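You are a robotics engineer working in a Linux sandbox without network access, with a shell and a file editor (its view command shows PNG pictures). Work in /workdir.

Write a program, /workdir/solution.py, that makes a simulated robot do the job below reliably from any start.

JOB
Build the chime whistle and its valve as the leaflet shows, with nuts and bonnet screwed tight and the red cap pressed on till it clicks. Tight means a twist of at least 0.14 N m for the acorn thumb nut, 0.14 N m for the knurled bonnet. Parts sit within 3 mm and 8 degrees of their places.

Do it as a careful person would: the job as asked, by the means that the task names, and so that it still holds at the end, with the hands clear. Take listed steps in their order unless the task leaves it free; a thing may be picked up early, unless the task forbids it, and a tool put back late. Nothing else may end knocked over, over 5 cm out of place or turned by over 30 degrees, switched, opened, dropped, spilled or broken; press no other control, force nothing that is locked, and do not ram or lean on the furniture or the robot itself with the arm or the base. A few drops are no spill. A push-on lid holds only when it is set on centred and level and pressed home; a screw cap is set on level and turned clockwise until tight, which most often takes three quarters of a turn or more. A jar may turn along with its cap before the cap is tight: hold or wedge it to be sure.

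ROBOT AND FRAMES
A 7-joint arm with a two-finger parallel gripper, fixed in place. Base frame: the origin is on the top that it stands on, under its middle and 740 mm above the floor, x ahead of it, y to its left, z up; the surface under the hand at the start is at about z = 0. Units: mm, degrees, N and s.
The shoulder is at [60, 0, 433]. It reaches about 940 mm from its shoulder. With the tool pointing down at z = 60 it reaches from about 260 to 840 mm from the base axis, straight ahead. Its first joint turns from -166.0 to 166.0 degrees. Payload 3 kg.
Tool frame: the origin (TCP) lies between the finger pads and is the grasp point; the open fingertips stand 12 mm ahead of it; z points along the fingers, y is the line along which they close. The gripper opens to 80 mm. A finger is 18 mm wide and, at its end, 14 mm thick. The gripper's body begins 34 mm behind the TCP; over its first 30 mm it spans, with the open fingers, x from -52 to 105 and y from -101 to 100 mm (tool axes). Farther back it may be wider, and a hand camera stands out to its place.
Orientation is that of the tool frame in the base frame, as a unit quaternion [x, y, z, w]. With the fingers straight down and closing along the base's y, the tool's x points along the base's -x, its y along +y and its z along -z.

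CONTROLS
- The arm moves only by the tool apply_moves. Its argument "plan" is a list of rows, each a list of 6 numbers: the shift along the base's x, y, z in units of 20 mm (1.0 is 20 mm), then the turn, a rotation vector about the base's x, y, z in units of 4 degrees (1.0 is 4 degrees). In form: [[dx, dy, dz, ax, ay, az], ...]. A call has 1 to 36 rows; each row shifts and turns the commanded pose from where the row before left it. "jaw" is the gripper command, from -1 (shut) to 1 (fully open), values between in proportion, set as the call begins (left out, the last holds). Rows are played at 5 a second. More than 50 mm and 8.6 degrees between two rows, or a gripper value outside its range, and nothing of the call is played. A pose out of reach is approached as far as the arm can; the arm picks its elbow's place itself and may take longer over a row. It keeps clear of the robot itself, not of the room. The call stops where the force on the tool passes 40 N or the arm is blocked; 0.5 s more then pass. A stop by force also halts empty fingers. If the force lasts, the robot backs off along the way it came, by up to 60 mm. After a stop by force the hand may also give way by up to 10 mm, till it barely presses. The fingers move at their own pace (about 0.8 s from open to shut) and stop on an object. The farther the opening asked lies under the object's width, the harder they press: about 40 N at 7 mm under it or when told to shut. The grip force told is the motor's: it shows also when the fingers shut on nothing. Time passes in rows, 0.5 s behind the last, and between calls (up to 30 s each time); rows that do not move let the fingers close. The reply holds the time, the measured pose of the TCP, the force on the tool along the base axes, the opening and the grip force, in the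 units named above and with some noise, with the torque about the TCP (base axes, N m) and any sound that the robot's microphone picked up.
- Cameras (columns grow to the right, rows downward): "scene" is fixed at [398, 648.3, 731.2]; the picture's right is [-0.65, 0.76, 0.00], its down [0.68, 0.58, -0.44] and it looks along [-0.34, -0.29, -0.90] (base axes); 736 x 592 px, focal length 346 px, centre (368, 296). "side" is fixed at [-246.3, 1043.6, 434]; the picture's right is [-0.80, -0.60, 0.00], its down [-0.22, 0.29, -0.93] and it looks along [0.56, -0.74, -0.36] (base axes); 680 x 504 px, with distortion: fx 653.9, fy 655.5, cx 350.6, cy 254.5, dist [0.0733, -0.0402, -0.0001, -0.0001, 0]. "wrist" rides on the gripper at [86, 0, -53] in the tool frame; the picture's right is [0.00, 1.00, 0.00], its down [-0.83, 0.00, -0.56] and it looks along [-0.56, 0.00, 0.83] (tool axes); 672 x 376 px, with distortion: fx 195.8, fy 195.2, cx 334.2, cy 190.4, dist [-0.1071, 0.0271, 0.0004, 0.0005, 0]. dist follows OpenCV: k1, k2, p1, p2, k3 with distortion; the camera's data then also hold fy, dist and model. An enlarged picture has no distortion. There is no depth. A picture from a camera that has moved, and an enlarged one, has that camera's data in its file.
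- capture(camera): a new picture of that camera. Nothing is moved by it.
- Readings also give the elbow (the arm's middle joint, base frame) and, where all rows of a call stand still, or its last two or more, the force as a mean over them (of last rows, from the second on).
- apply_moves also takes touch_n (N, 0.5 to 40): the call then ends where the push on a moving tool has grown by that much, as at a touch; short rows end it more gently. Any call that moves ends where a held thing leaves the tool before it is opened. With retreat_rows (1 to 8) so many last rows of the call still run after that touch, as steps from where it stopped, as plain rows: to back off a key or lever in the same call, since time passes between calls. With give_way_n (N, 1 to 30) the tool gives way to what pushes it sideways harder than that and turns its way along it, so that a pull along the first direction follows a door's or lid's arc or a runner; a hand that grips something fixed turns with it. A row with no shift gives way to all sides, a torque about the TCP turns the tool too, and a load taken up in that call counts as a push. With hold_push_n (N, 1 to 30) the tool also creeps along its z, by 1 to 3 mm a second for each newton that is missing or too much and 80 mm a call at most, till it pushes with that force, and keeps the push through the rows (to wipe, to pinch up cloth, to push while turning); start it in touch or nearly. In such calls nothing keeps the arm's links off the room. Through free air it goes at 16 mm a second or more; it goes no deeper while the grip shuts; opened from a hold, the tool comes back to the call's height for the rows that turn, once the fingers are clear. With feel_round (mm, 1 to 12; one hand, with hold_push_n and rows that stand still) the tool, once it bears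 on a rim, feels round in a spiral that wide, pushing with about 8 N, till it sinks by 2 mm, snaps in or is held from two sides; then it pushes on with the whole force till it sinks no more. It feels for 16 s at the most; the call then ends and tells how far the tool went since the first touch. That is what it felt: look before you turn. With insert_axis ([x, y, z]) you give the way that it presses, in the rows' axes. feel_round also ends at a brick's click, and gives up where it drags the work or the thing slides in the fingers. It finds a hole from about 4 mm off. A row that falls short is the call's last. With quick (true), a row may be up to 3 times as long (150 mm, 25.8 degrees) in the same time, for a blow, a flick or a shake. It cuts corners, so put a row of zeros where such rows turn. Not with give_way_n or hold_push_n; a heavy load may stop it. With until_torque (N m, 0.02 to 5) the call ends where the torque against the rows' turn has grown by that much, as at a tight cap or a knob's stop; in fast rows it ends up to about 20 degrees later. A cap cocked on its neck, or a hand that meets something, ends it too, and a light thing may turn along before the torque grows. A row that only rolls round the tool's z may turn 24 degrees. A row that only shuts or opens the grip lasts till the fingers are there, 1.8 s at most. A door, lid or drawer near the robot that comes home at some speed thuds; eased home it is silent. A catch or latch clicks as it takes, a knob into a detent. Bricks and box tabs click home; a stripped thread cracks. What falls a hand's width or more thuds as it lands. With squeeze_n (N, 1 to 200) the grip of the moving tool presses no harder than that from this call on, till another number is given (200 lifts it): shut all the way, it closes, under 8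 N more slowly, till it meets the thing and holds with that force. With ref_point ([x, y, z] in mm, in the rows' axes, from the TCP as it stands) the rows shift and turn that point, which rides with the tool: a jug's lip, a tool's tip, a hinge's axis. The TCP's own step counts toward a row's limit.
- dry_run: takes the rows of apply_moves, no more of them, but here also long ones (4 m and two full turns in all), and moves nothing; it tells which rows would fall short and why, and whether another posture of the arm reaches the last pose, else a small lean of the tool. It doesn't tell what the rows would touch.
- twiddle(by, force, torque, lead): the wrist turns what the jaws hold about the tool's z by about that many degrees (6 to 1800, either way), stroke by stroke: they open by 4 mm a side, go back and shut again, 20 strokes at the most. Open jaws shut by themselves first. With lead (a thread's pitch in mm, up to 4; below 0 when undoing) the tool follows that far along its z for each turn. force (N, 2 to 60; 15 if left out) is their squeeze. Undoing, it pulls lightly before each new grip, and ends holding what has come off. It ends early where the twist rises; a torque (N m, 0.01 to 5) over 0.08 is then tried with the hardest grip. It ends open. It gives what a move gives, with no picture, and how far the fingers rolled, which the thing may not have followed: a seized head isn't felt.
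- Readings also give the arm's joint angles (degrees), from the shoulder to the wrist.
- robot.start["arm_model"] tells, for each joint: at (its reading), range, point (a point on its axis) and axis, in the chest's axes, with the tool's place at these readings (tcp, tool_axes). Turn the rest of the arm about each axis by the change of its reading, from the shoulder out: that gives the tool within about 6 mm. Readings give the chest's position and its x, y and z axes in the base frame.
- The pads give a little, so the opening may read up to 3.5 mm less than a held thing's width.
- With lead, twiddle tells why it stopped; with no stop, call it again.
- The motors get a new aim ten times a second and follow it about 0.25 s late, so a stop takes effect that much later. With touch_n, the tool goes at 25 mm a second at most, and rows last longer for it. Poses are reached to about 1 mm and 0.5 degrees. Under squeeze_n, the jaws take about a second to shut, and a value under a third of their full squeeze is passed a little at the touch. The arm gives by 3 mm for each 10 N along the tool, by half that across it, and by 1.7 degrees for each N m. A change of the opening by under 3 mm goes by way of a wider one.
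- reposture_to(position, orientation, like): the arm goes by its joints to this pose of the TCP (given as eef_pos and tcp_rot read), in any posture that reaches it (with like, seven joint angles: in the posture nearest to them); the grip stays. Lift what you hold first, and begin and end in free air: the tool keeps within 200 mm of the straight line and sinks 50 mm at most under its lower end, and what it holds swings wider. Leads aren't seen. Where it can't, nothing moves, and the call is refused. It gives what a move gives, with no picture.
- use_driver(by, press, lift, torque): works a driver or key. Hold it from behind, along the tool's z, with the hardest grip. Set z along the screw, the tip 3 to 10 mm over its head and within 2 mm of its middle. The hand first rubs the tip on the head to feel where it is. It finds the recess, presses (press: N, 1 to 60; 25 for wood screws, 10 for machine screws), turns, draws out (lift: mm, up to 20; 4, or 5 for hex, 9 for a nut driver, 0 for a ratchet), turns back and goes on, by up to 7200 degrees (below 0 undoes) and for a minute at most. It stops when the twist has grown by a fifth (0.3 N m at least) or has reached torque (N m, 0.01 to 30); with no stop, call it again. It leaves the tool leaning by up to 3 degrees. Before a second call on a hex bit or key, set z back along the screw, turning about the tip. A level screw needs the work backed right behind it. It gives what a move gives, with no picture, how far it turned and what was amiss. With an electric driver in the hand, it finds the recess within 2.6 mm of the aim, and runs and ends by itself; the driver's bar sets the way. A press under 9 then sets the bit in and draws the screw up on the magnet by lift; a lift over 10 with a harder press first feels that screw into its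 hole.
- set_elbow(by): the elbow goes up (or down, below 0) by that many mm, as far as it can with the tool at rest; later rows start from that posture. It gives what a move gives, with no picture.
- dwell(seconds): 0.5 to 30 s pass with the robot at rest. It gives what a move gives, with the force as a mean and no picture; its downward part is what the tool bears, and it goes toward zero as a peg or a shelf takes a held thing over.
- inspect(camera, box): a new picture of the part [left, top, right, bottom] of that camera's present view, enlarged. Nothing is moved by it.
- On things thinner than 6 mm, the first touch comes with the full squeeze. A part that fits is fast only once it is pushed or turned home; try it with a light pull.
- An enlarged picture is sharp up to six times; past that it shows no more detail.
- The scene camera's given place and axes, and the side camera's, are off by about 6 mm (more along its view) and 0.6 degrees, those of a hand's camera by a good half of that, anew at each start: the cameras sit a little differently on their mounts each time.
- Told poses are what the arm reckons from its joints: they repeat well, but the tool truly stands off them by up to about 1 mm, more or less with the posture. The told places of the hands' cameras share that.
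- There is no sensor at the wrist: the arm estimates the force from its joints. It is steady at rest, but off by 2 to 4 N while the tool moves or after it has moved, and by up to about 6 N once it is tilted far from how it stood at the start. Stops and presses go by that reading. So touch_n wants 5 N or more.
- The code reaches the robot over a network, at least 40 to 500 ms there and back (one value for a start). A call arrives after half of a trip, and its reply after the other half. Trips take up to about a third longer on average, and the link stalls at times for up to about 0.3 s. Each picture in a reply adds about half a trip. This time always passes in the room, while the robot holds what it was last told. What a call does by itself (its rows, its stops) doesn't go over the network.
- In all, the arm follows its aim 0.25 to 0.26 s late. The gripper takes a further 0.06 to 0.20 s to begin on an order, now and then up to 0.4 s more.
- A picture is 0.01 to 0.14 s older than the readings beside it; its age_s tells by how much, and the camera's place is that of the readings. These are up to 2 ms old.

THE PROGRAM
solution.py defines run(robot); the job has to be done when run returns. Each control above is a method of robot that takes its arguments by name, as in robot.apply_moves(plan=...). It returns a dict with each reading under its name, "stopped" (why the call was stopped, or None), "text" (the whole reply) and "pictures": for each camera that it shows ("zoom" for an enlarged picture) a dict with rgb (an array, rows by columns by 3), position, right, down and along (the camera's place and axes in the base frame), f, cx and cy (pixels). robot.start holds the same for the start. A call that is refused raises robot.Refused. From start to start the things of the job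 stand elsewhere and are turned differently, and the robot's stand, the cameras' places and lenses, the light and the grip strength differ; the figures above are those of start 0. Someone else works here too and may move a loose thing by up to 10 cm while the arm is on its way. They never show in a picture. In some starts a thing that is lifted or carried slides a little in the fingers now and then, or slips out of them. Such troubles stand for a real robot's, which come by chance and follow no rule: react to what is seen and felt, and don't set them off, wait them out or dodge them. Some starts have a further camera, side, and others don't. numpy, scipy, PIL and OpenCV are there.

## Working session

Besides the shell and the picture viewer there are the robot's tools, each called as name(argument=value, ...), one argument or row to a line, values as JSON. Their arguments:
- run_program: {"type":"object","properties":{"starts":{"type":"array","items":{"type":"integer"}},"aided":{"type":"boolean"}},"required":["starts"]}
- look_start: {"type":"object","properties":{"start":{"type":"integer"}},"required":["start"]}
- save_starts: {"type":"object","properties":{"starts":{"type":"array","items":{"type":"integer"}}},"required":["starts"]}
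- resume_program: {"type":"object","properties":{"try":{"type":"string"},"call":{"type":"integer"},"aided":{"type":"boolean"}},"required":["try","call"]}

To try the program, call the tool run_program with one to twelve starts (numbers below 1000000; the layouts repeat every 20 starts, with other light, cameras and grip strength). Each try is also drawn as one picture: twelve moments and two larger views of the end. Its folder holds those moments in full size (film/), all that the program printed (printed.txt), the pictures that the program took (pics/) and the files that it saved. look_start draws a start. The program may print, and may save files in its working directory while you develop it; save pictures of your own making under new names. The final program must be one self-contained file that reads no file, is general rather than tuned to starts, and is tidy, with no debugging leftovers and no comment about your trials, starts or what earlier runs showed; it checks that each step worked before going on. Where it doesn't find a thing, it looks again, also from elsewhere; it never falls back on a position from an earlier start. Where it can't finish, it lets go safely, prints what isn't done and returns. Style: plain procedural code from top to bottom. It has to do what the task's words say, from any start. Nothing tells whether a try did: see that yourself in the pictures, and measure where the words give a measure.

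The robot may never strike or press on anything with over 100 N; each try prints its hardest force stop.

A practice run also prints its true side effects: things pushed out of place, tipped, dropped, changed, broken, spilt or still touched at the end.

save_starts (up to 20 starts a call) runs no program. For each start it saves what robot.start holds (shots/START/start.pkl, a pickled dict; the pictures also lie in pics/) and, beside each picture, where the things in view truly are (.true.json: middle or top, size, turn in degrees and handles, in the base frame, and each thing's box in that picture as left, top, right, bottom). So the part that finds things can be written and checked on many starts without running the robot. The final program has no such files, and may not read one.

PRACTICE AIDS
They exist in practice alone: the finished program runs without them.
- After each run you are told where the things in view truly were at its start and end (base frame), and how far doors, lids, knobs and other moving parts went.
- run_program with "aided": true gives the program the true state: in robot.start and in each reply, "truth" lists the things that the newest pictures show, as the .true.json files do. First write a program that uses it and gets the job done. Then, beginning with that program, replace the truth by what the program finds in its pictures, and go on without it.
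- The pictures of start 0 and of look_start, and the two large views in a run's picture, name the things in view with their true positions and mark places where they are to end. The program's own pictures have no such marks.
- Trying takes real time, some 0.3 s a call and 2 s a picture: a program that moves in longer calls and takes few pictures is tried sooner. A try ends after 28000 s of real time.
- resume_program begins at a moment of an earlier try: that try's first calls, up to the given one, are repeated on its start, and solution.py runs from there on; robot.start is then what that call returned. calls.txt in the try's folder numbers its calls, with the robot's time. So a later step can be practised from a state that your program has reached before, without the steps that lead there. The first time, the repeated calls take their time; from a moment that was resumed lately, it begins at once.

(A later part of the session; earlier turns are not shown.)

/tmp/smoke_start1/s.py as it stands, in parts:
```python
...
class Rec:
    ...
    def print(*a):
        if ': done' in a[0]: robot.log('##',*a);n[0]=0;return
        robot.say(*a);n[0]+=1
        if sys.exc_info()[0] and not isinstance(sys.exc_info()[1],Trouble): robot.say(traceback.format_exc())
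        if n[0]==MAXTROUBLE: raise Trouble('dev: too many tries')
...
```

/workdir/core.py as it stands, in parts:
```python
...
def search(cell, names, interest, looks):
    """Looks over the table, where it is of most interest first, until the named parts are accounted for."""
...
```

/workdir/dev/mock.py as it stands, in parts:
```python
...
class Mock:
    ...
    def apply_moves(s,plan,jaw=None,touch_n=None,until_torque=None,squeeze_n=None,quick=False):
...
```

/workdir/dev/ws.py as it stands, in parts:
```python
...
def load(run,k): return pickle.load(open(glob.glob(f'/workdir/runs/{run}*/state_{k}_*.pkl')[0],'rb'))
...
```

```bash
cd /workdir; cat src/12_fixtures.py; grep -n "STAND" src/*.py
```

```text
SIZES = ('small', 'middle', 'large')
STUDS = {'small': (-92.0, 0, 113.0), 'middle': (-36.0, 0, 126.4), 'large': (26.0, 0, 140.0)}
VALVE = np.array([92.0, 0, 64.0])
PLATE = np.array([(-124.5, -44.6, 0), (124.5, 44.6, 11.7)])
BAR = np.array([(-111.8, -13.2, 11.7), (109.3, 13.2, 31.8)])
FITTINGS = [(turned([(0, 0), (3, 0), (3, z - 34), (1.6, z - 32), (0, z - 32)], [(0, z, 3)], 'steel'), np.array([x, 0, 32.0]))
            for x, _, z in STUDS.values()]
FITTINGS.append((turned([(0, 0), (12, 0), (12, 24.5), (9, 24.5), (9, 31), (8, 32), (6.7, 32), (6.7, 12), (0, 12)],
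                        [(0, 24.5, 12), (24.5, 32, 9)], 'copper'), VALVE - 32 * UP))
STAND = np.array([(-220, -135, 55), (155, 225, 102)], float)
BOARD = np.array([(-150, -110, 0), (150, 110, 10)], float)
PEGS = np.array([(x, y) for x in (-100, 100) for y in (-72, 0, 72)] + [(0, -55), (0, 55)], float)
LEAFLET = np.array([(0, -212.5, 2), (0, 212.5, 307)], float)
LEAFLET_LEAN = 30.0
EASEL = np.array([[(0, -214, -20), (195, 214, 5)], [(110, -155, 0), (225, 155, 200)]], float)  # its foot and its strut
WALL = 226.0
MAP_STEP = 5.0
MAP = np.dstack(np.meshgrid(np.arange(-500, 1000, MAP_STEP), np.arange(-950, 950, MAP_STEP)))


def step(title, name, onto, bare, entry, inside, home, drop=0.0, push=12, **more):
    """A step of the leaflet. The part goes onto something of which the top bare mm can be seen. Entry,
    inside and home are heights of its foot: as it meets that, as it is surely on, and as it sits.
    It is pushed on with up to push N and may be let go up to drop mm short of home."""
    over = onto[1] + onto[0]['height'] * UP
    return dict(title=title, name=name, onto=onto, over=over, bare=bare, entry=entry, inside=inside, home=home, drop=drop, push=push, **more)


def leaflet_steps():
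    studs = [(size, stud, STUDS[size][2]) for size, stud in zip(SIZES, FITTINGS)]
    steps = [step(f'{size} chamber', f'{size} chamber', stud, 20, tip, tip - 8, 31.8, 66) for size, stud, tip in studs]
    steps += [step(f'{size} spindle', f'{size} spindle', stud, 20, tip, tip - 8, 44.2, 20) for size, stud, tip in studs]
    for size, stud, tip in studs:
        entry = tip + 3 - SHAPES[f'{size} bell']['height']
        steps.append(step(f'{size} bell', f'{size} bell', stud, 10, entry, entry - 5, 61.0, 2))
    for size, stud, tip in studs:
        tight = 61.0 + SHAPES[f'{size} bell']['height']
        steps.append(step(f'nut on the {size} bell', 'nut', stud, 6, tip, tip + 2, tip - 1.5, tight=tight, grip=(15,)))
    spring, plunger = SHAPES['spring'], SHAPES['plunger']
    return steps + [
        step('spring', 'spring', FITTINGS[3], 8, 64, 56, 44, 10),
        step('plunger', 'plunger', (spring, VALVE - 20.6 * UP), 6, 74, 70, 65.5),
        step('bonnet', 'bonnet', (plunger, VALVE + 2 * UP), 18, 86, 62.7, 60.3, tight=56.5, grip=(27, 30, 33, 35, 37)),
        step('red cap', 'cap', (plunger, VALVE + 2 * UP), 14, 110, 105, 101.5, push=18)]


STEPS = leaflet_steps()
src/12_fixtures.py:10:STAND = np.array([(-220, -135, 55), (155, 225, 102)], float)
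src/42_room.py:12:    blocks = [(np.zeros(3), np.eye(3), np.array([(-3000, -3000, -500), (3000, 3000, 0.3)])), (np.zeros(3), np.eye(3), STAND)]
src/45_furniture.py:111:    cell['table'], cell['boards'] = (top & (box_distance(MAP, *STAND[:, :2]) > -40)).astype(np.float32), []
src/47_parts.py:54:    plain = [box_edges(STAND[0] - 8, STAND[1] + 8, 40)[0], placed(cell['manifold'], corners(PLATE[0] - 2, PLATE[1] + 2))]
src/60_plan.py:3:STANDING_LEANS = (0, 10, -12, 20, -20, 27, -27, 34, -33, 41, 48, 60)
src/60_plan.py:102:    leans = STANDING_LEANS if tilt < 8 else UPTURNED_LEANS if tilt > 160 else range(-128, 154, 8) if makeshift else range(-72, 130, 8)
```

```bash
cd /workdir; grep -n "TIGHT\b\|SQUEEZE\b" src/*.py; cat src/00*.py | head -60; ls src; cat mk.sh build.sh
```

```text
src/15_hand.py:7:SQUEEZE = {'nut': 34, 'bonnet': 28}
src/15_hand.py:8:PITCH, TIGHT = 1.0, 0.14
src/80_screw.py:31:        squeeze = SQUEEZE[step['name']] if held == attempt else 200
src/80_screw.py:32:        held += sweep(cell, plan['centre'], min(48, plan['span']), rate=8, jaw=-1, squeeze_n=squeeze, until_torque=TIGHT)
src/80_screw.py:43:    stopped = sweep(cell, centre, angle, sink, jaw=-1, squeeze_n=SQUEEZE[step['name']])
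"""Builds the chime whistle and its valve in the order that the leaflet shows."""

from functools import lru_cache, reduce

import cv2
import numpy as np
from scipy.spatial.distance import cdist
from scipy.spatial.transform import Rotation

UP = np.array([0.0, 0.0, 1.0])
CIRCLE = np.column_stack([np.cos(np.arange(20) * np.pi / 10), np.sin(np.arange(20) * np.pi / 10)])
00_head.py
10_shapes.py
12_fixtures.py
15_hand.py
20_geom.py
30_camera.py
32_colour.py
35_models.py
40_arm.py
42_room.py
45_furniture.py
47_parts.py
50_motion.py
55_survey.py
60_plan.py
65_take.py
70_fit.py
80_screw.py
90_run.py
# mk.sh [subset] [maxtrouble] [budget]: self-contained traced solution
cd /workdir; sh build.sh; (cat core.py dev/tail.py; echo "SUBSET,MAXTROUBLE,BUDGET,DROP=${1:-dict()},${2:-8},${3:-4200},${4:-0}") > solution.py; mkdir -p cores; cp core.py cores/core_$(ls runs | tail -1 | cut -c1-3)_next.py
cd /workdir; for f in src/*.py; do cat $f; echo; echo; done | cat -s | python3 -c "
import sys,re
t=sys.stdin.read().rstrip()+'\n'
t=re.sub(r'\n+(def |class |@lru|# -{20})',r'\n\n\n\1',t)
t=re.sub(r'(@lru[^\n]*)\n+',r'\1\n',t)
t=re.sub(r'(# -{20}[^\n]*)\n+',r'\1\n\n',t)
t=re.sub(r'(\n    [^\n]*)\n\n([A-Z_]+ = )',r'\1\n\n\n\2',t)
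print(t,end='')" > core.py
```

```bash
cd /workdir; ls runs | tail -5; ls runs/*034* | head -20; cat src/9*.py
```

```text
034_start331
034_start332
034_start333
034_start334
034_start335
runs/034_start324:
calls.txt
film
film.png
pics
printed.txt
solution.py

runs/034_start325:
calls.txt
film
film.png
pics
printed.txt
solution.py

runs/034_start326:
calls.txt
film
film.png
# ---------------------------------------------------------------- the job

def recover(cell, step):
    """Gets the hand clear after a setback, and finds a part that has gone astray."""
    if cell['held'] is None and 1.5 < cell['opening'] < 45 and cell['gripping']:
        set_jaws(cell, cell['opening'] + 7, squeeze_n=200)
    if lowest(cell, cell['p'], cell['R']) < 160:
        rise(cell, 170)
    hold = cell['held']
    if hold is not None and (hold.get('unsure') or hold['name'] != step['name']):
        hold['unsure'] = True
        set_down(cell, 0 if abs(lean_of(hold)) < 35 else SHAPES[hold['name']]['rests'][0])
    if cell['lost'] is not None:
        (name, spot), cell['lost'] = cell['lost'], None
        set_jaws(cell, 80)
        at_seat = name == step['name'] and np.linalg.norm((spot - placed(cell['manifold'], step['over']))[:2]) < 25
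        if at_seat and stand_over(cell, placed(cell['manifold'], step['over']), 260):
            track_manifold(cell)
            if any(seated(cell, step, step[height]) for height in ('home', 'tight') if height in step):
                return enter_built(cell, step, step['home'])
        look_for(cell, name, spot)


def carry_out(cell, step):
    """Does one step of the leaflet, trying again after a setback."""
    cell['tried'], cell['clicked'] = [], False
    for attempt in range(20):
        try:
            if attempt:
                recover(cell, step)
            if not any(part['step'] == step['title'] for part in cell['built']):
                if cell['held'] is None:
                    fetch(cell, step)
                if cell['held'] is None:
                    continue
                put_on(cell, step)
            if 'tight' in step:
                tighten(cell, step)
            if step['name'] == 'cap' and not cell['clicked']:
                press_home(cell, step)
            return
        except SETBACKS as trouble:
            print(f"{step['title']}: {trouble}")
    raise Trouble(f"the {step['title']} could not be fitted")


def stand_clear(cell):
    """Puts down whatever is still held and leaves the hand open, well above the work."""
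    for _ in range(3):
        try:
            if cell['held'] is None and cell['gripping']:
                set_jaws(cell, cell['opening'] + 7, squeeze_n=200)
            rise(cell, 200)
            if cell['held'] is not None:
                cell['held']['unsure'] = True
                set_down(cell, 0 if abs(lean_of(cell['held'])) < 35 else SHAPES[cell['held']['name']]['rests'][0])
            return set_jaws(cell, 80)
        except SETBACKS as trouble:
            print(f'While standing clear: {trouble}')


def new_cell(robot):
    """All that the program knows about the robot and its surroundings."""
    cell = dict(robot=robot, error=np.zeros(6), manifold=None, wall=None, leaflet=None, boards=[],
                loose=[], built=[], held=None, lost=None, looks=[], tried=[], clicked=False)
    note(cell, robot.start)
    view = cell['lens'] = as_view(robot.start['pictures']['wrist'])
    cell['mount'] = (view['told_p'] - cell['p']) @ cell['R'], view['told_R'] @ cell['R']
    return cell


def survey(cell):
    """Finds the big things and the parts, trying again after a setback."""
    for _ in range(3):
        try:
            return search(cell, list(SHAPES), specks(cell, survey_furniture(cell)), 10)
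        except SETBACKS as trouble:
            print(f'While surveying: {trouble}')
            rise(cell, 300)
    raise Trouble('the table could not be surveyed')


def run(robot):
    cell, steps = new_cell(robot), list(STEPS)
    try:
        survey(cell)
        while steps:
            carry_out(cell, steps[0])
            print(f"{steps.pop(0)['title']}: done")
    except SETBACKS as trouble:
        print(f"Stopping: {trouble}. Not done: {', '.join(step['title'] for step in steps)}.")
    stand_clear(cell)
```

```bash
cd /workdir; grep -n "until_torque" runs/034_start332/calls.txt | cut -c1-60,400-900 | head -5; echo; head -3 runs/034_start332/calls.txt | cut -c1-400; echo; grep -n -i "until\|torque" runs/033_start312/printed.txt | head -20 | cut -c1-300; cat dev/tail.py | head -70
```

```text
1 2.0 s reposture_to
2 2.0 s capture
3 4.5 s reposture_to



# ---- practice tracing
import os, pickle, time, sys, traceback
def pack(r):
    r=dict(r)
    if 'pictures' in r: r['pictures']={k:dict(v,rgb=cv2.imencode('.png',np.asarray(v['rgb']))[1]) for k,v in r['pictures'].items() if k in('wrist','zoom')}
    return r
class Rec:
    def __init__(s,robot,n=0):
        s.robot=robot;s.start=robot.start;s.Refused=robot.Refused;s.n=n;s.t=0;s.f=open('rec.pkl','wb');pickle.dump(('start',{},pack(robot.start)),s.f)
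    def __getattr__(s,control):
        def call(**a):
            try: r=s.fault(control,a) or getattr(s.robot,control)(**a)
            except s.Refused as e: pickle.dump((control,a,str(e)),s.f);s.log('REFUSED',control,e);raise
            s.n+=1;s.t=r.get('time',s.t);pickle.dump((control,a,pack(r) if control in('capture','inspect') else {k:v for k,v in r.items() if k!='pictures'}),s.f);s.f.flush()
            b={k:(round(v,2) if k=='jaw' else v if k!='plan' else f'{len(v)}x{(np.sum(v,0)*[20,20,20,4,4,4]).round(1)}') for k,v in a.items() if k not in('orientation','position','like','camera')}
            s.log(s.n,control[:7],*[f'{k}={v}' for k,v in b.items()],'->',*[f'{k[:3]}={r[k]}' for k in('time','eef_pos','force','wrist_torque','opening','joint angles') if k in r])
            rest=r.get('text','').split('chest axes')[-1].split('\n')[1:] if 'eef_pos' in r else []
            if rest: s.log('    TEXT',' | '.join(rest)[:300])
            return r
        return call
    cell=mode=None
    def fault(s,control,a):
        c=s.cell
        if not s.mode or c['held'] is None or control not in('apply_moves','reposture_to') or 'touch_n' in a: return None
        if s.mode=='lift' and control=='apply_moves': s.robot.apply_moves(plan=(np.array(a['plan'])*s.rng.uniform(.4,1)).tolist())
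        elif s.mode=='swing' and control=='reposture_to':
            d=(np.array(a['position'])-c['p'])*[1,1,0];d=d*min(s.rng.uniform(.1,.6),120/(np.linalg.norm(d)+1))+[0,0,s.rng.uniform(0,60)]
            s.robot.apply_moves(plan=[(np.append(d/20,s.rng.normal(size=3)*1.2)/4).tolist()]*4)
        else: return None
        s.log('## DROP',s.mode);s.mode=None
        s.robot.apply_moves(plan=[[0]*6],jaw=min(1,(c['opening']+8)/40-1))
        return s.robot.apply_moves(plan=[[0]*6],jaw=-1)
    def log(s,*a):
        with open('trace.txt','a') as f: _print(*a,file=f)
    def say(s,*a): print(f'[{s.n} {s.t:.0f}s]',*a);s.log('##',*a)
_run,_carry,_print,_tighten=run,carry_out,print,tighten
def run(robot):
    global carry_out,print,tighten
    if DROP: tighten=lambda cell,step:None if step['name']=='nut' else _tighten(cell,step)
    np.set_printoptions(precision=2,suppress=True,linewidth=200)
    robot=Rec(robot);robot.say=lambda *a:(_print(f'[{robot.n} {robot.t:.0f}s]',*a),robot.log('##',*a));t0=time.time();n=[0];robot.rng=np.random.default_rng(int(np.abs(robot.start['pictures']['wrist']['rgb']).sum()))
    ks=SUBSET.get(int(os.getcwd().split('start')[-1]) if 'start' in os.getcwd() else -1)
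    def print(*a):
        if ': done' in a[0]: robot.log('##',*a);n[0]=0;return
        robot.say(*a);n[0]+=1
        if sys.exc_info()[0] and not isinstance(sys.exc_info()[1],Trouble): robot.say(traceback.format_exc())
        if n[0]==MAXTROUBLE: raise Trouble('dev: too many tries')
    def carry_out(cell,step):
        k=[s['title'] for s in STEPS].index(step['title'])
        if ks is not None and k not in ks: return
        if time.time()-t0>BUDGET: raise Trouble('dev: out of time')
        pickle.dump({k:v for k,v in cell.items() if k!='robot'},open(f'state_{k}_{robot.n}.pkl','wb'))
        robot.cell=cell;robot.mode=robot.rng.choice(['lift','swing']) if robot.rng.random()<DROP else None
        _carry(cell,step)
    _run(robot)
    robot.say('end, real',round(time.time()-t0),'cpu',round(time.process_time()))
```

```bash
cd /workdir; python3 - <<'E'
import glob,re,collections,numpy as np,pickle
rows=collections.defaultdict(list)
for d in sorted(glob.glob('runs/03[0-3]_*')):
    try: L=open(d+'/trace.txt').read().split('\n')
    except: continue
    for i,l in enumerate(L):
        if 'until_torque' in l:
            sq=re.search(r'squeeze_n=(\d+)',l).group(1)
            op=float(re.search(r'ope=([\d.]+)',l).group(1))
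            tq=eval(re.search(r'wri=(\[[^\]]*\])',l).group(1))
            txt=L[i+1] if 'TEXT' in L[i+1] else ''
            rows[('bonnet' if op>17 else 'nut',sq)].append((d[5:],round(op,1),tq[2],txt[9:90]))
for k,v in rows.items():
    print(k,len(v),np.percentile([abs(x[2]) for x in v],[0,10,50,90,100]).round(3),collections.Counter(re.sub(r'[\d.]+','#',x[3]) for x in v).most_common(4))
E
grep -n "until_torque" -A1 runs/033_start312/trace.txt | cut -c1-330 | head -30
```

```text
341:329 apply_m plan=7x[  0.   0.   0.   0.   0. -48.] jaw=-1 squeeze_n=34 until_torque=0.14 -> tim=520.0 eef=[491.4, -29.0, 121.1] for=[1.2, 0.4, 1.6] wri=[-0.03, -0.07, 0.03] ope=18.7 joi=[-6.2, 22.7, 1.6, 147.4, -3.7, 10.1, -192.1]
342-    TEXT stopped in row 2: the torque grew by the amount asked; the commanded pose is now the measured one
--
345:332 apply_m plan=7x[  0.   0.   0.   0.   0. -48.] jaw=-1 squeeze_n=34 until_torque=0.14 -> tim=523.3 eef=[491.7, -28.9, 121.1] for=[0.2, 1.3, 1.5] wri=[-0.14, -0.23, 0.06] ope=18.9 joi=[-6.4, 22.7, 1.8, 147.4, -4.1, 10.1, -191.0]
346-    TEXT stopped in row 3: the torque grew by the amount asked; the commanded pose is now the measured one
--
408:392 apply_m plan=7x[  0.   0.   0.   0.   0. -48.] jaw=-1 squeeze_n=34 until_torque=0.14 -> tim=657.8 eef=[449.3, 8.9, 134.3] for=[0.3, 0.9, 1.7] wri=[-0.14, 0.06, 0.07] ope=19.0 joi=[-2.8, 16.9, 2.7, 155.8, -6.0, 7.3, -189.4]
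409-    TEXT stopped in row 3: the torque grew by the amount asked; the commanded pose is now the measured one
--
412:395 apply_m plan=7x[  0.   0.   0.   0.   0. -48.] jaw=-1 squeeze_n=34 until_torque=0.14 -> tim=661.0 eef=[449.2, 8.9, 134.3] for=[-0.1, -0.6, 1.8] wri=[0.0, -0.12, 0.21] ope=19.0 joi=[-3.6, 16.9, 3.2, 155.8, -7.1, 7.3, -189.7]
413-    TEXT stopped in row 3: the torque grew by the amount asked; the commanded pose is now the measured one
--
474:454 apply_m plan=7x[  0.   0.   0.   0.   0. -48.] jaw=-1 squeeze_n=34 until_torque=0.14 -> tim=784.7 eef=[404.6, 52.0, 147.7] for=[1.2, -0.7, 1.3] wri=[0.07, 0.17, -0.05] ope=19.2 joi=[6.6, 10.7, 1.4, 163.7, -2.2, 5.5, -193.3]
475-    TEXT stopped in row 3: the torque grew by the amount asked; the commanded pose is now the measured one
--
478:457 apply_m plan=7x[  0.   0.   0.   0.   0. -48.] jaw=-1 squeeze_n=34 until_torque=0.14 -> tim=788.2 eef=[404.7, 52.1, 147.7] for=[-1.1, 0.8, 1.5] wri=[-0.04, -0.07, 0.04] ope=19.2 joi=[6.4, 10.7, 1.5, 163.7, -2.3, 5.4, -191.8]
479-    TEXT stopped in row 3: the torque grew by the amount asked; the commanded pose is now the measured one
--
620:594 apply_m plan=7x[  0.7   0.9   0.    0.    0.  -48. ] jaw=-1 squeeze_n=28 until_torque=0.14 -> tim=1073.3 eef=[355.1, 99.7, 83.2] for=[-0.2, 0.5, 1.7] wri=[0.06, 0.06, 0.13] ope=25.4 joi=[92.4, 44.1, -42.9, 152.8, 126.3, 19.7, -52.1]
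621-    TEXT stopped in row 3: the torque grew by the amount asked; the commanded pose is now the measured one
--
624:597 apply_m plan=7x[  0.7   0.9   0.    0.    0.  -48. ] jaw=-1 squeeze_n=28 until_torque=0.14 -> tim=1076.8 eef=[355.3, 99.6, 83.1] for=[0.2, 1.5, 1.2] wri=[0.03, 0.09, 0.19] ope=25.4 joi=[92.2, 44.0, -42.7, 152.6, 126.1, 19.3, -51.6]
625-    TEXT stopped in row 3: the torque grew by the amount asked; the commanded pose is now the measured oneTraceback (most recent call last):
  File "<stdin>", line 8, in <module>
AttributeError: 'NoneType' object has no attribute 'group'
```

```bash
cd /workdir; python3 - <<'E'
import glob,re,collections,numpy as np,pickle
rows=collections.defaultdict(list)
for d in sorted(glob.glob('runs/0[123]*_*')):
    try: L=open(d+'/trace.txt').read().split('\n')
    except: continue
    for i,l in enumerate(L):
        if 'until_torque' in l and 'ope=' in l:
            m=re.search(r'squeeze_n=(\d+)',l); sq=m.group(1) if m else None
            op=float(re.search(r'ope=([\d.]+)',l).group(1))
            m=re.search(r'wri=(\[[^\]]*\])',l)
            if not m: continue
            tq=eval(m.group(1))
            txt=L[i+1] if 'TEXT' in L[i+1] else ''
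            rows[('bonnet' if op>22 else 'nut',sq)].append((d[5:],round(op,1),tq[2],txt[9:90]))
for k,v in sorted(rows.items(),key=str):
    st=[x for x in v if 'torque grew' in x[3]]; ns=[x for x in v if not x[3]]
    print(k,len(v),'stopped',len(st),np.round(np.mean([x[2] for x in st]),3) if st else None,'free',len(ns),np.round(np.mean([x[2] for x in ns]),3) if ns else None, sorted(set(x[0][:3] for x in v)))
E
grep -il "crack" runs/*/trace.txt runs/*/printed.txt | head
```

```text
('bonnet', '200') 105 stopped 86 -0.066 free 19 -0.11 ['032', '033']
('bonnet', '24') 97 stopped 51 0.012 free 33 0.058 ['020', '023', '024']
('bonnet', '28') 308 stopped 249 -0.027 free 57 -0.049 ['026', '027', '028', '029', '030', '031', '032', '033']
('bonnet', None) 50 stopped 39 -0.07 free 11 -0.071 ['032']
('nut', '200') 82 stopped 56 -0.209 free 26 -0.072 ['032', '033']
('nut', '28') 249 stopped 108 0.053 free 119 0.064 ['020', '023', '024']
('nut', '34') 656 stopped 370 -0.079 free 139 -0.046 ['026', '027', '028', '029', '031', '032', '033']
('nut', None) 40 stopped 14 -0.113 free 26 -0.057 ['032']
```

```bash
cd /workdir; grep -n "nut" src/10_shapes.py; grep -n "def plan_strokes" -A42 src/60_plan.py; cat src/15_hand.py | head -40; cat runs/034_start332/printed.txt
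```

```text
49:    'nut': turned([(3.3, 0), (10.1, 0), (10.1, 10), (9, 11), (5.5, 11), (3.6, 13), (5.2, 14.8), (6, 17), (5.6, 19.5),
51:                  [(0, 11, 11), (13, 25, 7)], 'brass', kind='nut', grips=[(6, 20.2), (8, 20.2), (10.3, 20.2)], rests=[117, 90], sway=3,
291:def plan_strokes(cell, step):
292-    """The hand's pose at the start of the longest screwing stroke that there is room for, or None."""
293-    room, opening, best = room_of(cell), SHAPES[step['name']]['grips'][0][1] + 7, None
294-    for tilt in (0, -8, -13, -18, 15, 30):
295-        for height in step['grip']:
296-            centre = placed(cell['manifold'], step['over'] * [1, 1, 0] + (step['tight'] + height) * UP)
297-            for azimuth in (heading(centre - SHOULDER) + 180, cell['manifold'][2], cell['manifold'][2] + 180):
298-                R = tool_frame(azimuth, tilt)
299-                p = centre - 6 * UP - 6 * R[:, 2]
300-                high = hand_clearance(room, p, R, opening) > 2 and posture_for(room, p, R, cell['joints'], onward=[p + 50 * UP])
301-                low = posture_after(room, high[0], p, R) if high else None
302-                if low is None:
303-                    continue
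304-                (ahead, _), (back, posture) = (turning_room(room, p, R, centre, opening, low, way) for way in (1, -1))
305-                p, R = swung(p, R, centre, -back)
306-                worth = (ahead + back) * (1 - abs(tilt) / 80) * (1 - (height - step['grip'][0]) / 50) / (1 + tried_before(cell, p, R) / 10)
307-                posture = posture_after(room, posture, p + 50 * UP, R)
308-                if posture is not None and (best is None or worth > best['worth']):
309-                    best = dict(worth=worth, span=ahead + back, pose=(p, R), centre=centre, posture=posture, opening=opening)
310-                if best and best['worth'] > 240:
311-                    return best
312-        if best and best['span'] > 90:
313-            break
314-    return best
EDGE_CONTRAST = 0.012
HOVER = 65.0
FINE_SPANS = (1.5, 1, 0.7, 0.5, 0.3, 0.25)
FEELERS = np.array([(0, 0, 0), (1.6, 0, 0), (-1.6, 0, 0), (0, 1.3, 0), (0, -1.3, 0), (3.2, 0, 0), (-3.2, 0, 0),
                    (2, 1.5, 0), (-2, -1.5, 0), (2, -1.5, 0), (-2, 1.5, 0)])  # where to feel for a hole: along and across the view
WIDE_SPANS = (5, 3.5, 2.5, 1.7, 1.2, 0.8, 0.5, 0.4)
SQUEEZE = {'nut': 34, 'bonnet': 28}
PITCH, TIGHT = 1.0, 0.14
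COLOURS = {'brass': (7, 61), 'red': (7, 33), 'steel': (3, 23)}  # the least and the greatest width of a part's patch
TILE = (174, 35, 494, 215)
CLEAR, SURE, DOUBTFUL = 0.61, 0.55, 0.25  # merits of a fit


def hand_boxes(opening):
    """The hand as boxes in the tool frame: fingers first, then body, camera and wrist."""
    gap = opening / 2
    boxes = []
    for x, inner, outer, back, front in ((9, 0, 14, -10, 12), (10, 7, 21, -22, -10), (10.5, 12, 26.5, -34, -22)):
        boxes += [((-x, gap + inner, back), (x, gap + outer, front)), ((-x, -gap - outer, back), (x, -gap - inner, front))]
    boxes += [((-21, -102, -70), (21, 102, -34)), ((-32, -104, -128), (32, 104, -62)), ((-53, -18, -88), (-20, 18, -41)),
              ((72, -15, -90), (113, 15, -46)), ((30, -7, -102), (80, 7, -66)), ((-46, -46, -260), (46, 46, -104)),
              ((-32, -90, -148), (32, 0, -104))]
    return np.array(boxes, float)
small chamber: done
middle chamber: done
large chamber: done
small spindle: done
middle spindle: done
large spindle: done
small bell: done
middle bell: done
large bell: done
nut on the small bell: done
nut on the middle bell: done
nut on the large bell: the nut does not get tight
nut on the large bell: the nut does not get tight
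nut on the large bell: done
spring: done
plunger: done
bonnet: done
red cap: done
```

```bash
cd /workdir; python3 - <<'E'
import itertools
L=[l.split() for l in open('runs/034_start332/calls.txt')]
print(len(L))
for k,g in itertools.groupby(L,key=lambda l:l[3]):
    g=list(g)
    if len(g)>15: print(k,g[0][:2],g[-1][:2],len(g))
E
sed -n 1,60p src/50_motion.py; ls runs/034_start332/pics | tail -60 | tr '\n' ' '
```

```text
810
apply_moves ['306', '439.9'] ['354', '559.1'] 49
apply_moves ['389', '614.8'] ['418', '700.9'] 30
apply_moves ['451', '748.4'] ['538', '943.5'] 88
apply_moves ['542', '948.5'] ['611', '1087.0'] 70
apply_moves ['615', '1092.2'] ['633', '1126.9'] 19
apply_moves ['715', '1229.8'] ['772', '1416.3'] 58
# ---------------------------------------------------------------- moving and looking

class Trouble(Exception):
    """A step did not go as planned."""


class NoWay(Trouble):
    """No way was found for a move, and nothing has moved."""


SETBACKS = (Trouble, ValueError, cv2.error)  # the latter two where a picture shows nothing that can be fitted


def note(cell, reply):
    cell['p'], cell['R'] = np.array(reply['eef_pos'], float), Rotation.from_quat(reply['tcp_rot']).as_matrix()
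    cell['joints'], cell['opening'] = np.array(reply['joint angles'], float), reply['opening']
    cell['aim'], cell['gripping'] = (cell['p'], cell['R']), reply['grasp_force'] > 5


def send(cell, control, **arguments):
    """Calls a control, takes its readings in, and notices when a held part has gone."""
    try:
        reply = getattr(cell['robot'], control)(**arguments)
    except cell['robot'].Refused as reason:
        raise NoWay(f'{control} was refused ({reason})')
    cell['clicked'] |= any(sound in str(reply.get('heard')) for sound in ('snap', 'click'))
    if 'eef_pos' in reply:
        note(cell, reply)
        hold = cell['held']
        if hold is not None and cell['opening'] < 1.5:
            cell['held'], cell['lost'] = None, (hold['name'], cell['p'])
            raise Trouble(f"the {hold['name']} slipped out of the fingers")
        if hold is not None and not hold.get('unsure') and abs(cell['opening'] - hold['gap']) > 2.5:
            hold['unsure'] = True
            raise Trouble(f"the {hold['name']} has shifted in the fingers")
    return reply


def slide(cell, p, R=None, speed=120.0, rest=1, **options):
    """Moves the tool along a straight line, at about speed mm/s, and lets it come to rest."""
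    start, start_R = cell['aim']
    R = start_R if R is None else R
    shift, twist = p - start, spin_of(R @ start_R.T)
    count = int(np.clip(np.ceil(max(np.linalg.norm(shift) * 5 / speed, np.linalg.norm(twist) / 8)), 1, 36 - rest))
    row = np.concatenate([shift / 20, twist / 4]) / count
    reply = send(cell, 'apply_moves', plan=[row.tolist()] * count + [[0.0] * 6] * rest, **options)
    if not reply['stopped'] and np.linalg.norm(cell['p'] - p) < 5:
        cell['aim'] = p, R
    elif "row's line" in (reply['stopped'] or ''):
        cell['aim'] = start + unit(shift) * np.dot(cell['p'] - start, unit(shift)), R
    return reply


def go(cell, p, R=None, speed=120.0, **options):
    """A straight move through free air that has to arrive."""
    reply = slide(cell, p, R, speed, **options)
    if not reply['stopped'] and 3 < np.linalg.norm(cell['p'] - p) < 8:
        cell['aim'] = cell['p'], cell['aim'][1]
        reply = slide(cell, p, R, speed, **options)
    if reply['stopped'] or np.linalg.norm(cell['p'] - p) > 3:
692_zoom.json 692_zoom.png 696_zoom.json 696_zoom.png 700_zoom.json 700_zoom.png 705_zoom.json 705_zoom.png 707_zoom.json 707_zoom.png 708_zoom.json 708_zoom.png 715_zoom.json 715_zoom.png 720_zoom.json 720_zoom.png 724_zoom.json 724_zoom.png 730_zoom.json 730_zoom.png 732_zoom.json 732_zoom.png 733_zoom.json 733_zoom.png 741_zoom.json 741_zoom.png 745_zoom.json 745_zoom.png 749_zoom.json 749_zoom.png 754_zoom.json 754_zoom.png 756_zoom.json 756_zoom.png 757_zoom.json 757_zoom.png 767_zoom.json 767_zoom.png 773_zoom.json 773_zoom.png 834_zoom.json 834_zoom.png 835_zoom.json 835_zoom.png 839_zoom.json 839_zoom.png 844_zoom.json 844_zoom.png 849_zoom.json 849_zoom.png 851_zoom.json 851_zoom.png 852_zoom.json 852_zoom.png 860_zoom.json 860_zoom.png 863_zoom.json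 863_zoom.png 868_zoom.json 868_zoom.png 
```

```bash
cd /workdir; sed -n '520,545p' runs/034_start332/calls.txt | tr '\n' ';'; cat > solution.py <<'E'
import numpy as np
from scipy.spatial.transform import Rotation
def run(robot):
    r=robot.start
    p0=np.array(r['eef_pos'],float);R0=Rotation.from_quat(r['tcp_rot'])
    print('start',p0,R0.as_matrix()[:,2].round(3),r['opening'],r['joint angles'])
    op=r['opening']
    if op<22 or op>32: print('unexpected');op=27.2
    Z=R0.as_matrix()[:,2]
    def back(r,p):
        for _ in range(1):
            d=p-np.array(r['eef_pos']);t=np.degrees((R0*Rotation.from_quat(r['tcp_rot']).inv()).as_rotvec())
            n=int(max(np.linalg.norm(t)/8,np.linalg.norm(d)/10))+1
            r=robot.apply_moves(plan=[(np.concatenate([d/20,t/4])/n).tolist()]*n+[[0]*6])
        return r
    for dz,dxy in ((0,0),(-1.2,0),(-2,0),(1.5,0),(0,1),(0,-1)):
        p=p0+[0,0,dz]+R0.as_matrix()[:,0]*dxy*1.5
        r=back(r,p)
        out=[]
        for tq in (0.1,0.12,0.14,0.16,0.19,0.23,0.28):
            res=''
            for rep in range(2):
                c=(6*np.array([0,0,1])+6*Z-R0.as_matrix()[:,0]*dxy*1.5*0).tolist()
                r=robot.apply_moves(plan=[[0]*6]+[[0,0,0,0,0,-48/7/4]]*7,jaw=-1,squeeze_n=200,until_torque=tq,ref_point=c)
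                res+='S' if r['stopped'] else '-'
                g,o,f=r['grasp_force'],r['opening'],r['force']
                r=robot.apply_moves(plan=[[0]*6],jaw=op/40-1)
                r=back(r,p)
            out.append(f'{tq}:{res}')
            if res=='--': break
        print('dz',dz,'dx',dxy,out,'grip',g,'open',o,'force',f,r['eef_pos'])
E
```

```text
520 911.5 s apply_moves;521 913.9 s apply_moves;522 914.9 s apply_moves;523 915.6 s apply_moves;524 917.6 s apply_moves;525 919.8 s apply_moves;526 922.1 s apply_moves;527 923.9 s apply_moves;528 927.0 s apply_moves;529 928.6 s apply_moves;530 930.4 s apply_moves;531 932.6 s apply_moves;532 933.5 s apply_moves;533 935.3 s apply_moves;534 938.1 s apply_moves;535 939.6 s apply_moves;536 941.3 s apply_moves;537 942.3 s apply_moves;538 943.5 s apply_moves;539 944.9 s reposture_to;540 946.2 s apply_moves;541 946.3 s inspect;542 948.5 s apply_moves;543 950.5 s apply_moves;544 953.3 s apply_moves;545 956.3 s apply_moves;
```

resume_program(
  try="034_start332",
  call=537,
  aided=true,
)

```text
start 332: the program ran to its end; ended at 1247 s after 246 calls; force stops 73, the hardest at 40 N; side effects: none; picture: runs/035_start332/film.png
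truly, at the start (base frame, mm): whistle manifold middle [424.0, 34.0, 70.0], turned 137.0 degrees; small steam chamber middle [779.0, 256.0, 11.0], turned 126.0 degrees; small whistle spindle middle [615.0, 187.0, 39.0], turned -26.0 degrees; small whistle bell middle [740.0, 341.0, 23.0], turned -130.0 degrees; middle steam chamber middle [617.0, 309.0, 21.0], turned 55.0 degrees; middle whistle spindle middle [653.0, 128.0, 45.0], turned -43.0 degrees; middle whistle bell middle [732.0, 217.0, 39.0], turned 148.0 degrees; large steam chamber middle [846.0, 147.0, 11.0], turned 128.0 degrees; large whistle spindle middle [769.0, 20.0, 42.0], turned 59.0 degrees; large whistle bell middle [431.0, 167.0, 36.0], turned -99.0 degrees; valve spring middle [523.0, -93.0, 15.0], turned 117.0 degrees; valve plunger middle [322.0, -313.0, 32.0], turned -44.0 degrees; acorn thumb nut middle [143.0, -285.0, 23.0], turned -137.0 degrees; acorn thumb nut middle [331.0, -392.0, 13.0], turned -30.0 degrees; acorn thumb nut middle [195.0, -376.0, 13.0], turned 1.0 degrees; knurled bonnet middle [374.0, -184.0, 27.0], turned 13.0 degrees
truly, at the end (base frame, mm): whistle manifold middle [423.0, 35.0, 70.0], turned 136.0 degrees; small steam chamber middle [489.0, -29.0, 42.0], turned 132.0 degrees; small whistle spindle middle [489.0, -30.0, 72.0], turned -24.0 degrees; small whistle bell middle [489.0, -30.0, 83.0], turned -164.0 degrees; middle steam chamber middle [449.0, 10.0, 42.0], turned 25.0 degrees; middle whistle spindle middle [449.0, 9.0, 79.0], turned -61.0 degrees; middle whistle bell middle [449.0, 9.0, 90.0], turned 125.0 degrees; large steam chamber middle [404.0, 52.0, 42.0], turned -53.0 degrees; large whistle spindle middle [404.0, 52.0, 86.0], turned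 50.0 degrees; large whistle bell middle [404.0, 52.0, 97.0], turned -118.0 degrees; valve spring middle [523.0, -93.0, 15.0], turned 117.0 degrees; valve plunger middle [322.0, -313.0, 32.0], turned -44.0 degrees; acorn thumb nut middle [489.0, -29.0, 118.0], turned -88.0 degrees; acorn thumb nut middle [449.0, 10.0, 131.0], turned 145.0 degrees; acorn thumb nut middle [404.0, 53.0, 145.0], turned 77.0 degrees; knurled bonnet middle [374.0, -184.0, 27.0], turned 13.0 degrees
start [404.5  51.3 167.8] [-0.004  0.001 -1.   ] 27.0 [-6.0, 6.0, 12.5, 164.2, -7.2, 10.2, -189.7]
dz 0 dx 0 ['0.1:SS', '0.12:SS', '0.14:-S', '0.16:SS', '0.19:SS', '0.23:-S', '0.28:SS'] grip 18.0 open 0.0 force [-0.4, 0.4, 0.6] [404.5, 51.8, 167.7]
dz -1.2 dx 0 ['0.1:SS', '0.12:SS', '0.14:SS', '0.16:SS', '0.19:--'] grip 22.7 open 10.5 force [0.7, 3.7, -0.4] [404.5, 51.6, 167.0]
dz -2 dx 0 ['0.1:SS', '0.12:SS', '0.14:SS', '0.16:SS', '0.19:SS', '0.23:SS', '0.28:SS'] grip 18.2 open 0.0 force [-0.4, 0.4, 0.2] [404.5, 50.8, 165.9]
dz 1.5 dx 0 ['0.1:-S', '0.12:S-', '0.14:S-', '0.16:S-', '0.19:SS', '0.23:-S', '0.28:-S'] grip 18.1 open 0.0 force [0.5, -0.4, -0.1] [405.1, 51.9, 169.1]
dz 0 dx 1 ['0.1:SS', '0.12:SS', '0.14:SS', '0.16:SS', '0.19:S-', '0.23:SS', '0.28:SS'] grip 18.8 open 0.0 force [-0.5, 0.0, 1.4] [406.0, 51.6, 167.9]
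dz 0 dx -1 ['0.1:SS', '0.12:SS', '0.14:SS', '0.16:SS', '0.19:SS', '0.23:SS', '0.28:SS'] grip 17.9 open 0.0 force [0.2, 0.2, 0.8] [402.9, 50.8, 167.4]
```

```bash
cd /workdir; cp cores/plain_034.py solution.py; grep -n "^def rise" -A22 src/50_motion.py; sed -n '535,545p' runs/035_start332/calls.txt | tr '\n' ';'; ls -la --time-style=full-iso runs/035_start332 runs/035_start332/film | head -30
```

```text
535 939.6 s apply_moves;536 941.3 s apply_moves;537 942.3 s apply_moves;538 943.3 s apply_moves;539 944.5 s apply_moves;540 945.8 s apply_moves;541 946.8 s apply_moves;542 947.9 s apply_moves;543 948.9 s apply_moves;544 949.8 s apply_moves;545 951.0 s apply_moves;runs/035_start332:
total 1372
drwxr-xr-x   3 agent agent    4096 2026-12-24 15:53:41.135813655 +0000 .
drwxr-xr-x 141 agent agent    4096 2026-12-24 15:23:01.539896269 +0000 ..
-rw-r--r--   1 agent agent   18454 1970-01-01 00:00:00.000000000 +0000 calls.txt
drwxr-xr-x   2 agent agent    4096 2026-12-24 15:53:41.119813655 +0000 film
-rw-r--r--   1 agent agent 1363098 1970-01-01 00:00:00.000000000 +0000 film.png
-rw-r--r--   1 agent agent     985 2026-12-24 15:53:10.503815030 +0000 printed.txt
-rw-r--r--   1 agent agent    1490 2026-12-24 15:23:01.559169334 +0000 solution.py

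runs/035_start332/film:
total 2764
drwxr-xr-x 2 agent agent   4096 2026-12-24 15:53:41.119813655 +0000 .
drwxr-xr-x 3 agent agent   4096 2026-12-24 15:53:41.135813655 +0000 ..
-rw-r--r-- 1 agent agent 253040 1970-01-01 00:00:00.000000000 +0000 00_0s.png
-rw-r--r-- 1 agent agent 232079 1970-01-01 00:00:00.000000000 +0000 01_44s.png
-rw-r--r-- 1 agent agent 232760 1970-01-01 00:00:00.000000000 +0000 02_98s.png
-rw-r--r-- 1 agent agent 228816 1970-01-01 00:00:00.000000000 +0000 03_143s.png
-rw-r--r-- 1 agent agent 229964 1970-01-01 00:00:00.000000000 +0000 04_204s.png
-rw-r--r-- 1 agent agent 231602 1970-01-01 00:00:00.000000000 +0000 05_288s.png
-rw-r--r-- 1 agent agent 230163 1970-01-01 00:00:00.000000000 +0000 06_445s.png
-rw-r--r-- 1 agent agent 227581 1970-01-01 00:00:00.000000000 +0000 07_617s.png
-rw-r--r-- 1 agent agent 227528 1970-01-01 00:00:00.000000000 +0000 08_765s.png
-rw-r--r-- 1 agent agent 227285 1970-01-01 00:00:00.000000000 +0000 09_897s.png
-rw-r--r-- 1 agent agent 228474 1970-01-01 00:00:00.000000000 +0000 10_1105s.png
-rw-r--r-- 1 agent agent 251550 1970-01-01 00:00:00.000000000 +0000 11_1247s.png
```

```bash
cd /workdir; grep -n "def rise" -A16 src/*.py | cut -c1-170; cat > solution.py <<'E'
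import numpy as np
from scipy.spatial.transform import Rotation
def run(robot):
    r=robot.start
    p0=np.array(r['eef_pos'],float)-[0,0,20];R0=Rotation.from_quat(r['tcp_rot'])
    op=27.2
    def back(r,p):
        d=p-np.array(r['eef_pos']);t=np.degrees((R0*Rotation.from_quat(r['tcp_rot']).inv()).as_rotvec())
        n=int(max(np.linalg.norm(t)/20,np.linalg.norm(d)/5))+1
        if np.linalg.norm(t)>8: n=int(np.linalg.norm(t)/8)+1
        return robot.apply_moves(plan=[(np.concatenate([d/20,t/4])/n).tolist()]*n+[[0]*6])
    for dz,sq in ((0,200),(-1.5,200),(0,34)):
        p=p0+[0,0,dz]
        r=back(r,p)
        for tq in (0.14,0.14,0.17,0.21,0.26):
            r=robot.apply_moves(plan=[[0]*6]+[[0,0,0,0,0,-48/7/4]]*7,jaw=-1,squeeze_n=sq,until_torque=tq)
            print(dz,sq,tq,r['stopped'],r['grasp_force'],r['opening'],r['force'],r['wrist_torque'],r['eef_pos'],r.get('heard'))
            s=r['stopped']
            r=robot.apply_moves(plan=[[0]*6],jaw=op/40-1,squeeze_n=200)
            r=back(r,p)
            if not s and tq>0.15: break
E
```

```text
src/65_take.py:3:def rise(cell, height=120):
src/65_take.py-4-    """Lifts the hand straight up, slowly at first, until nothing of it hangs below height or the arm gets cramped."""
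src/65_take.py-5-    p, R = cell['aim']
src/65_take.py-6-    slide(cell, p + 20 * UP, R, speed=50, rest=0)
src/65_take.py-7-    ups = np.arange(max(height - lowest(cell, p, R), 25), 24, -15)
src/65_take.py-8-    slide(cell, p + next((up for up in ups if track(cell['joints'], p + up * UP, R) is not None), 25) * UP, rest=2)
src/65_take.py-9-
src/65_take.py-10-
src/65_take.py-11-def look_for(cell, name, spot):
src/65_take.py-12-    """Searches for a part that is not where it was: first round a spot, then all over the table."""
src/65_take.py-13-    away = np.linalg.norm(MAP - spot[:2], axis=2)
src/65_take.py-14-    search(cell, [name], np.exp(-(away / 120) ** 2) + 0.15 * np.exp(-away / 250), 4)
src/65_take.py-15-    if missing(cell, [name]) and not any(part['name'] == name and part['merit'] > SURE - 0.15 for part in cell['loose']):
src/65_take.py-16-        rise(cell, 250)
src/65_take.py-17-        search(cell, [name], specks(cell, look_around(cell, (-70, 0, 70), 350)) + 0.1 * np.exp(-away / 250), 9)
src/65_take.py-18-
src/65_take.py-19-
```

resume_program(
  try="034_start332",
  call=537,
  aided=true,
)

```text
start 332: the program ran to its end; ended at 1001 s after 30 calls; force stops 0; side effects: none; picture: runs/036_start332/film.png
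truly, at the start (base frame, mm): whistle manifold middle [424.0, 34.0, 70.0], turned 137.0 degrees; small steam chamber middle [779.0, 256.0, 11.0], turned 126.0 degrees; small whistle spindle middle [615.0, 187.0, 39.0], turned -26.0 degrees; small whistle bell middle [740.0, 341.0, 23.0], turned -130.0 degrees; middle steam chamber middle [617.0, 309.0, 21.0], turned 55.0 degrees; middle whistle spindle middle [653.0, 128.0, 45.0], turned -43.0 degrees; middle whistle bell middle [732.0, 217.0, 39.0], turned 148.0 degrees; large steam chamber middle [846.0, 147.0, 11.0], turned 128.0 degrees; large whistle spindle middle [769.0, 20.0, 42.0], turned 59.0 degrees; large whistle bell middle [431.0, 167.0, 36.0], turned -99.0 degrees; valve spring middle [523.0, -93.0, 15.0], turned 117.0 degrees; valve plunger middle [322.0, -313.0, 32.0], turned -44.0 degrees; acorn thumb nut middle [143.0, -285.0, 23.0], turned -137.0 degrees; acorn thumb nut middle [331.0, -392.0, 13.0], turned -30.0 degrees; acorn thumb nut middle [195.0, -376.0, 13.0], turned 1.0 degrees; knurled bonnet middle [374.0, -184.0, 27.0], turned 13.0 degrees
truly, at the end (base frame, mm): whistle manifold middle [423.0, 35.0, 70.0], turned 136.0 degrees; small steam chamber middle [489.0, -29.0, 42.0], turned 132.0 degrees; small whistle spindle middle [489.0, -29.0, 72.0], turned -24.0 degrees; small whistle bell middle [489.0, -29.0, 83.0], turned -164.0 degrees; middle steam chamber middle [449.0, 10.0, 42.0], turned 25.0 degrees; middle whistle spindle middle [449.0, 10.0, 79.0], turned -61.0 degrees; middle whistle bell middle [449.0, 10.0, 90.0], turned 125.0 degrees; large steam chamber middle [404.0, 53.0, 42.0], turned -54.0 degrees; large whistle spindle middle [404.0, 53.0, 86.0], turned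 50.0 degrees; large whistle bell middle [404.0, 52.0, 97.0], turned -119.0 degrees; valve spring middle [523.0, -93.0, 15.0], turned 117.0 degrees; valve plunger middle [322.0, -313.0, 32.0], turned -44.0 degrees; acorn thumb nut middle [489.0, -29.0, 118.0], turned -88.0 degrees; acorn thumb nut middle [449.0, 10.0, 131.0], turned 145.0 degrees; acorn thumb nut middle [404.0, 53.0, 145.0], turned 75.0 degrees; knurled bonnet middle [374.0, -184.0, 27.0], turned 13.0 degrees
0 200 0.14 None 22.9 19.0 [0.6, 2.9, 0.2] [0.32, 0.07, -0.02] [405.3, 52.2, 147.7] None
0 200 0.14 None 23.0 19.0 [1.4, 7.2, 0.0] [0.24, -0.14, -0.12] [404.6, 52.4, 147.8] None
0 200 0.17 None 22.7 19.0 [2.4, 9.9, -0.7] [0.13, 0.19, -0.01] [404.9, 52.1, 148.2] None
-1.5 200 0.14 None 23.2 19.2 [1.7, 6.2, -0.3] [0.19, 0.0, -0.07] [405.1, 52.2, 145.8] None
-1.5 200 0.14 None 22.8 19.2 [-0.1, 7.3, 0.5] [0.01, -0.05, -0.22] [404.8, 52.5, 146.4] None
-1.5 200 0.17 None 23.3 19.2 [1.7, 9.1, -0.5] [-0.11, -0.11, -0.02] [405.0, 52.1, 146.8] None
0 34 0.14 None 22.8 19.2 [0.4, 3.7, 0.6] [0.05, -0.14, -0.14] [405.0, 52.2, 147.3] None
0 34 0.14 stopped in row 6: the torque grew by the amount asked; the commanded pose is now the measured one 23.2 19.0 [0.4, 0.6, 0.2] [0.16, -0.05, -0.19] [403.7, 53.0, 148.0] None
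0 34 0.17 None 23.1 19.0 [1.4, 3.2, 0.2] [0.16, -0.13, -0.09] [404.6, 52.5, 148.4] None
```

```bash
cd /workdir; cp cores/plain_034.py solution.py
```

```text
(no output)
```

```bash
cd /workdir; cat > /tmp/g.py <<'E'
import glob,pickle,numpy as np
for d in sorted(glob.glob('runs/033_*')):
    f=open(d+'/rec.pkl','rb');o=[]
    while 1:
        try:c,a,r=pickle.load(f)
        except EOFError:break
        if 'until_torque' in a and isinstance(r,dict): o.append(f"{'b' if r['opening']>22 else 'n'}{a['squeeze_n']}:{r['grasp_force']:.0f}{'S'+r['stopped'].split('row ')[1][0] if r['stopped'] and 'row ' in r['stopped'] else '-'}")
    print(d[-3:],' '.join(o))
E
python3 /tmp/g.py; cat > solution.py <<'E'
import numpy as np
from scipy.spatial.transform import Rotation
def run(robot):
    r=robot.start
    p0=np.array(r['eef_pos'],float)-[0,0,20];R0=Rotation.from_quat(r['tcp_rot'])
    op=27.2
    def back(r,p):
        d=p-np.array(r['eef_pos']);t=np.degrees((R0*Rotation.from_quat(r['tcp_rot']).inv()).as_rotvec())
        n=int(max(np.linalg.norm(t)/8,np.linalg.norm(d)/5))+1
        return robot.apply_moves(plan=[(np.concatenate([d/20,t/4])/n).tolist()]*n+[[0]*6],jaw=op/40-1)
    p=p0
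    r=back(r,p)
    for rate,n in ((22,4),(2,10)):
        for tq in (0.14,0.17,0.21):
            r=robot.apply_moves(plan=[[0]*6]+[[0,0,0,0,0,-rate/4]]*n,jaw=-1,squeeze_n=200,until_torque=tq)
            print('rate',rate,tq,r['stopped'],r['grasp_force'],r['opening'],r['force'],r['wrist_torque'],r['eef_pos'],r.get('heard'))
            s=r['stopped']
            r=robot.apply_moves(plan=[[0]*6],jaw=op/40-1,squeeze_n=200)
            r=back(r,p)
            if not s: break
    for tq in (0.14,0.18,0.24):
        r=robot.twiddle(by=60,force=60,torque=tq,lead=1)
        print('tw',tq,r['stopped'],r['time'],r['grasp_force'],r['opening'],r['eef_pos'],r['text'].split('chest axes')[-1].split('\n')[1:],r.get('heard'))
        r=back(r,p)
E
```

```text
312 n34:30S2 n34:27S3 n34:26S3 n34:29S3 n34:28S3 n34:30S3 b28:27S3 b28:26S3
313 n34:28S2 n34:31S3 n34:28S3 n34:29S3 n34:27S3 n34:29S3 b28:24S4 b28:23- b200:39S3
314 n34:30S3 n34:28S5 n34:30S3 n34:31S3 n34:31S3 n34:31S2 b28:23S3 b28:24S3
315 n34:30S3 n34:30S3 n34:30S5 n34:30- n200:30S5 n34:30S5 n34:30S4 b28:30- b200:30- b200:30S3 b200:31S7
316 n34:31S3 n34:31S4 n34:32S3 n34:31S3 n34:31S3 n34:31S3 b28:31S3 b28:31S3
317 n34:32S3 n34:31S3 n34:32S4 n34:29S3 n34:32S2 n34:31S2 b28:25S4 b28:25S3
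318 n34:33S3 n34:32S5 n34:29S4 n34:32S6 n34:33S3 n34:29S7 b28:22S4 b28:25S4
319 n34:32S3 n34:31S3 n34:32S3 n34:30S7 n34:31S4 n34:32S4 b28:22S5 b28:25S3
320 n34:23S4 n34:23S3 n34:23S5 n34:23S5 n34:23S3 n34:23S4 b28:23S3 b28:23S4
321 n34:34S3 n34:31S3 n34:31S4 n34:31S3 n34:34S2 n34:30S4 b28:27S4 b28:26S4
322 n34:34S4 n34:30S4 n34:34S2 n34:29S3 n34:27S3 n34:29S4 b28:26S3 b28:26S3
323 n34:27S5 n34:26S6 n34:29S4 n34:29S5 n34:31S2 n34:29- n200:39S4 b28:23S3 b28:24- b200:39S4
```

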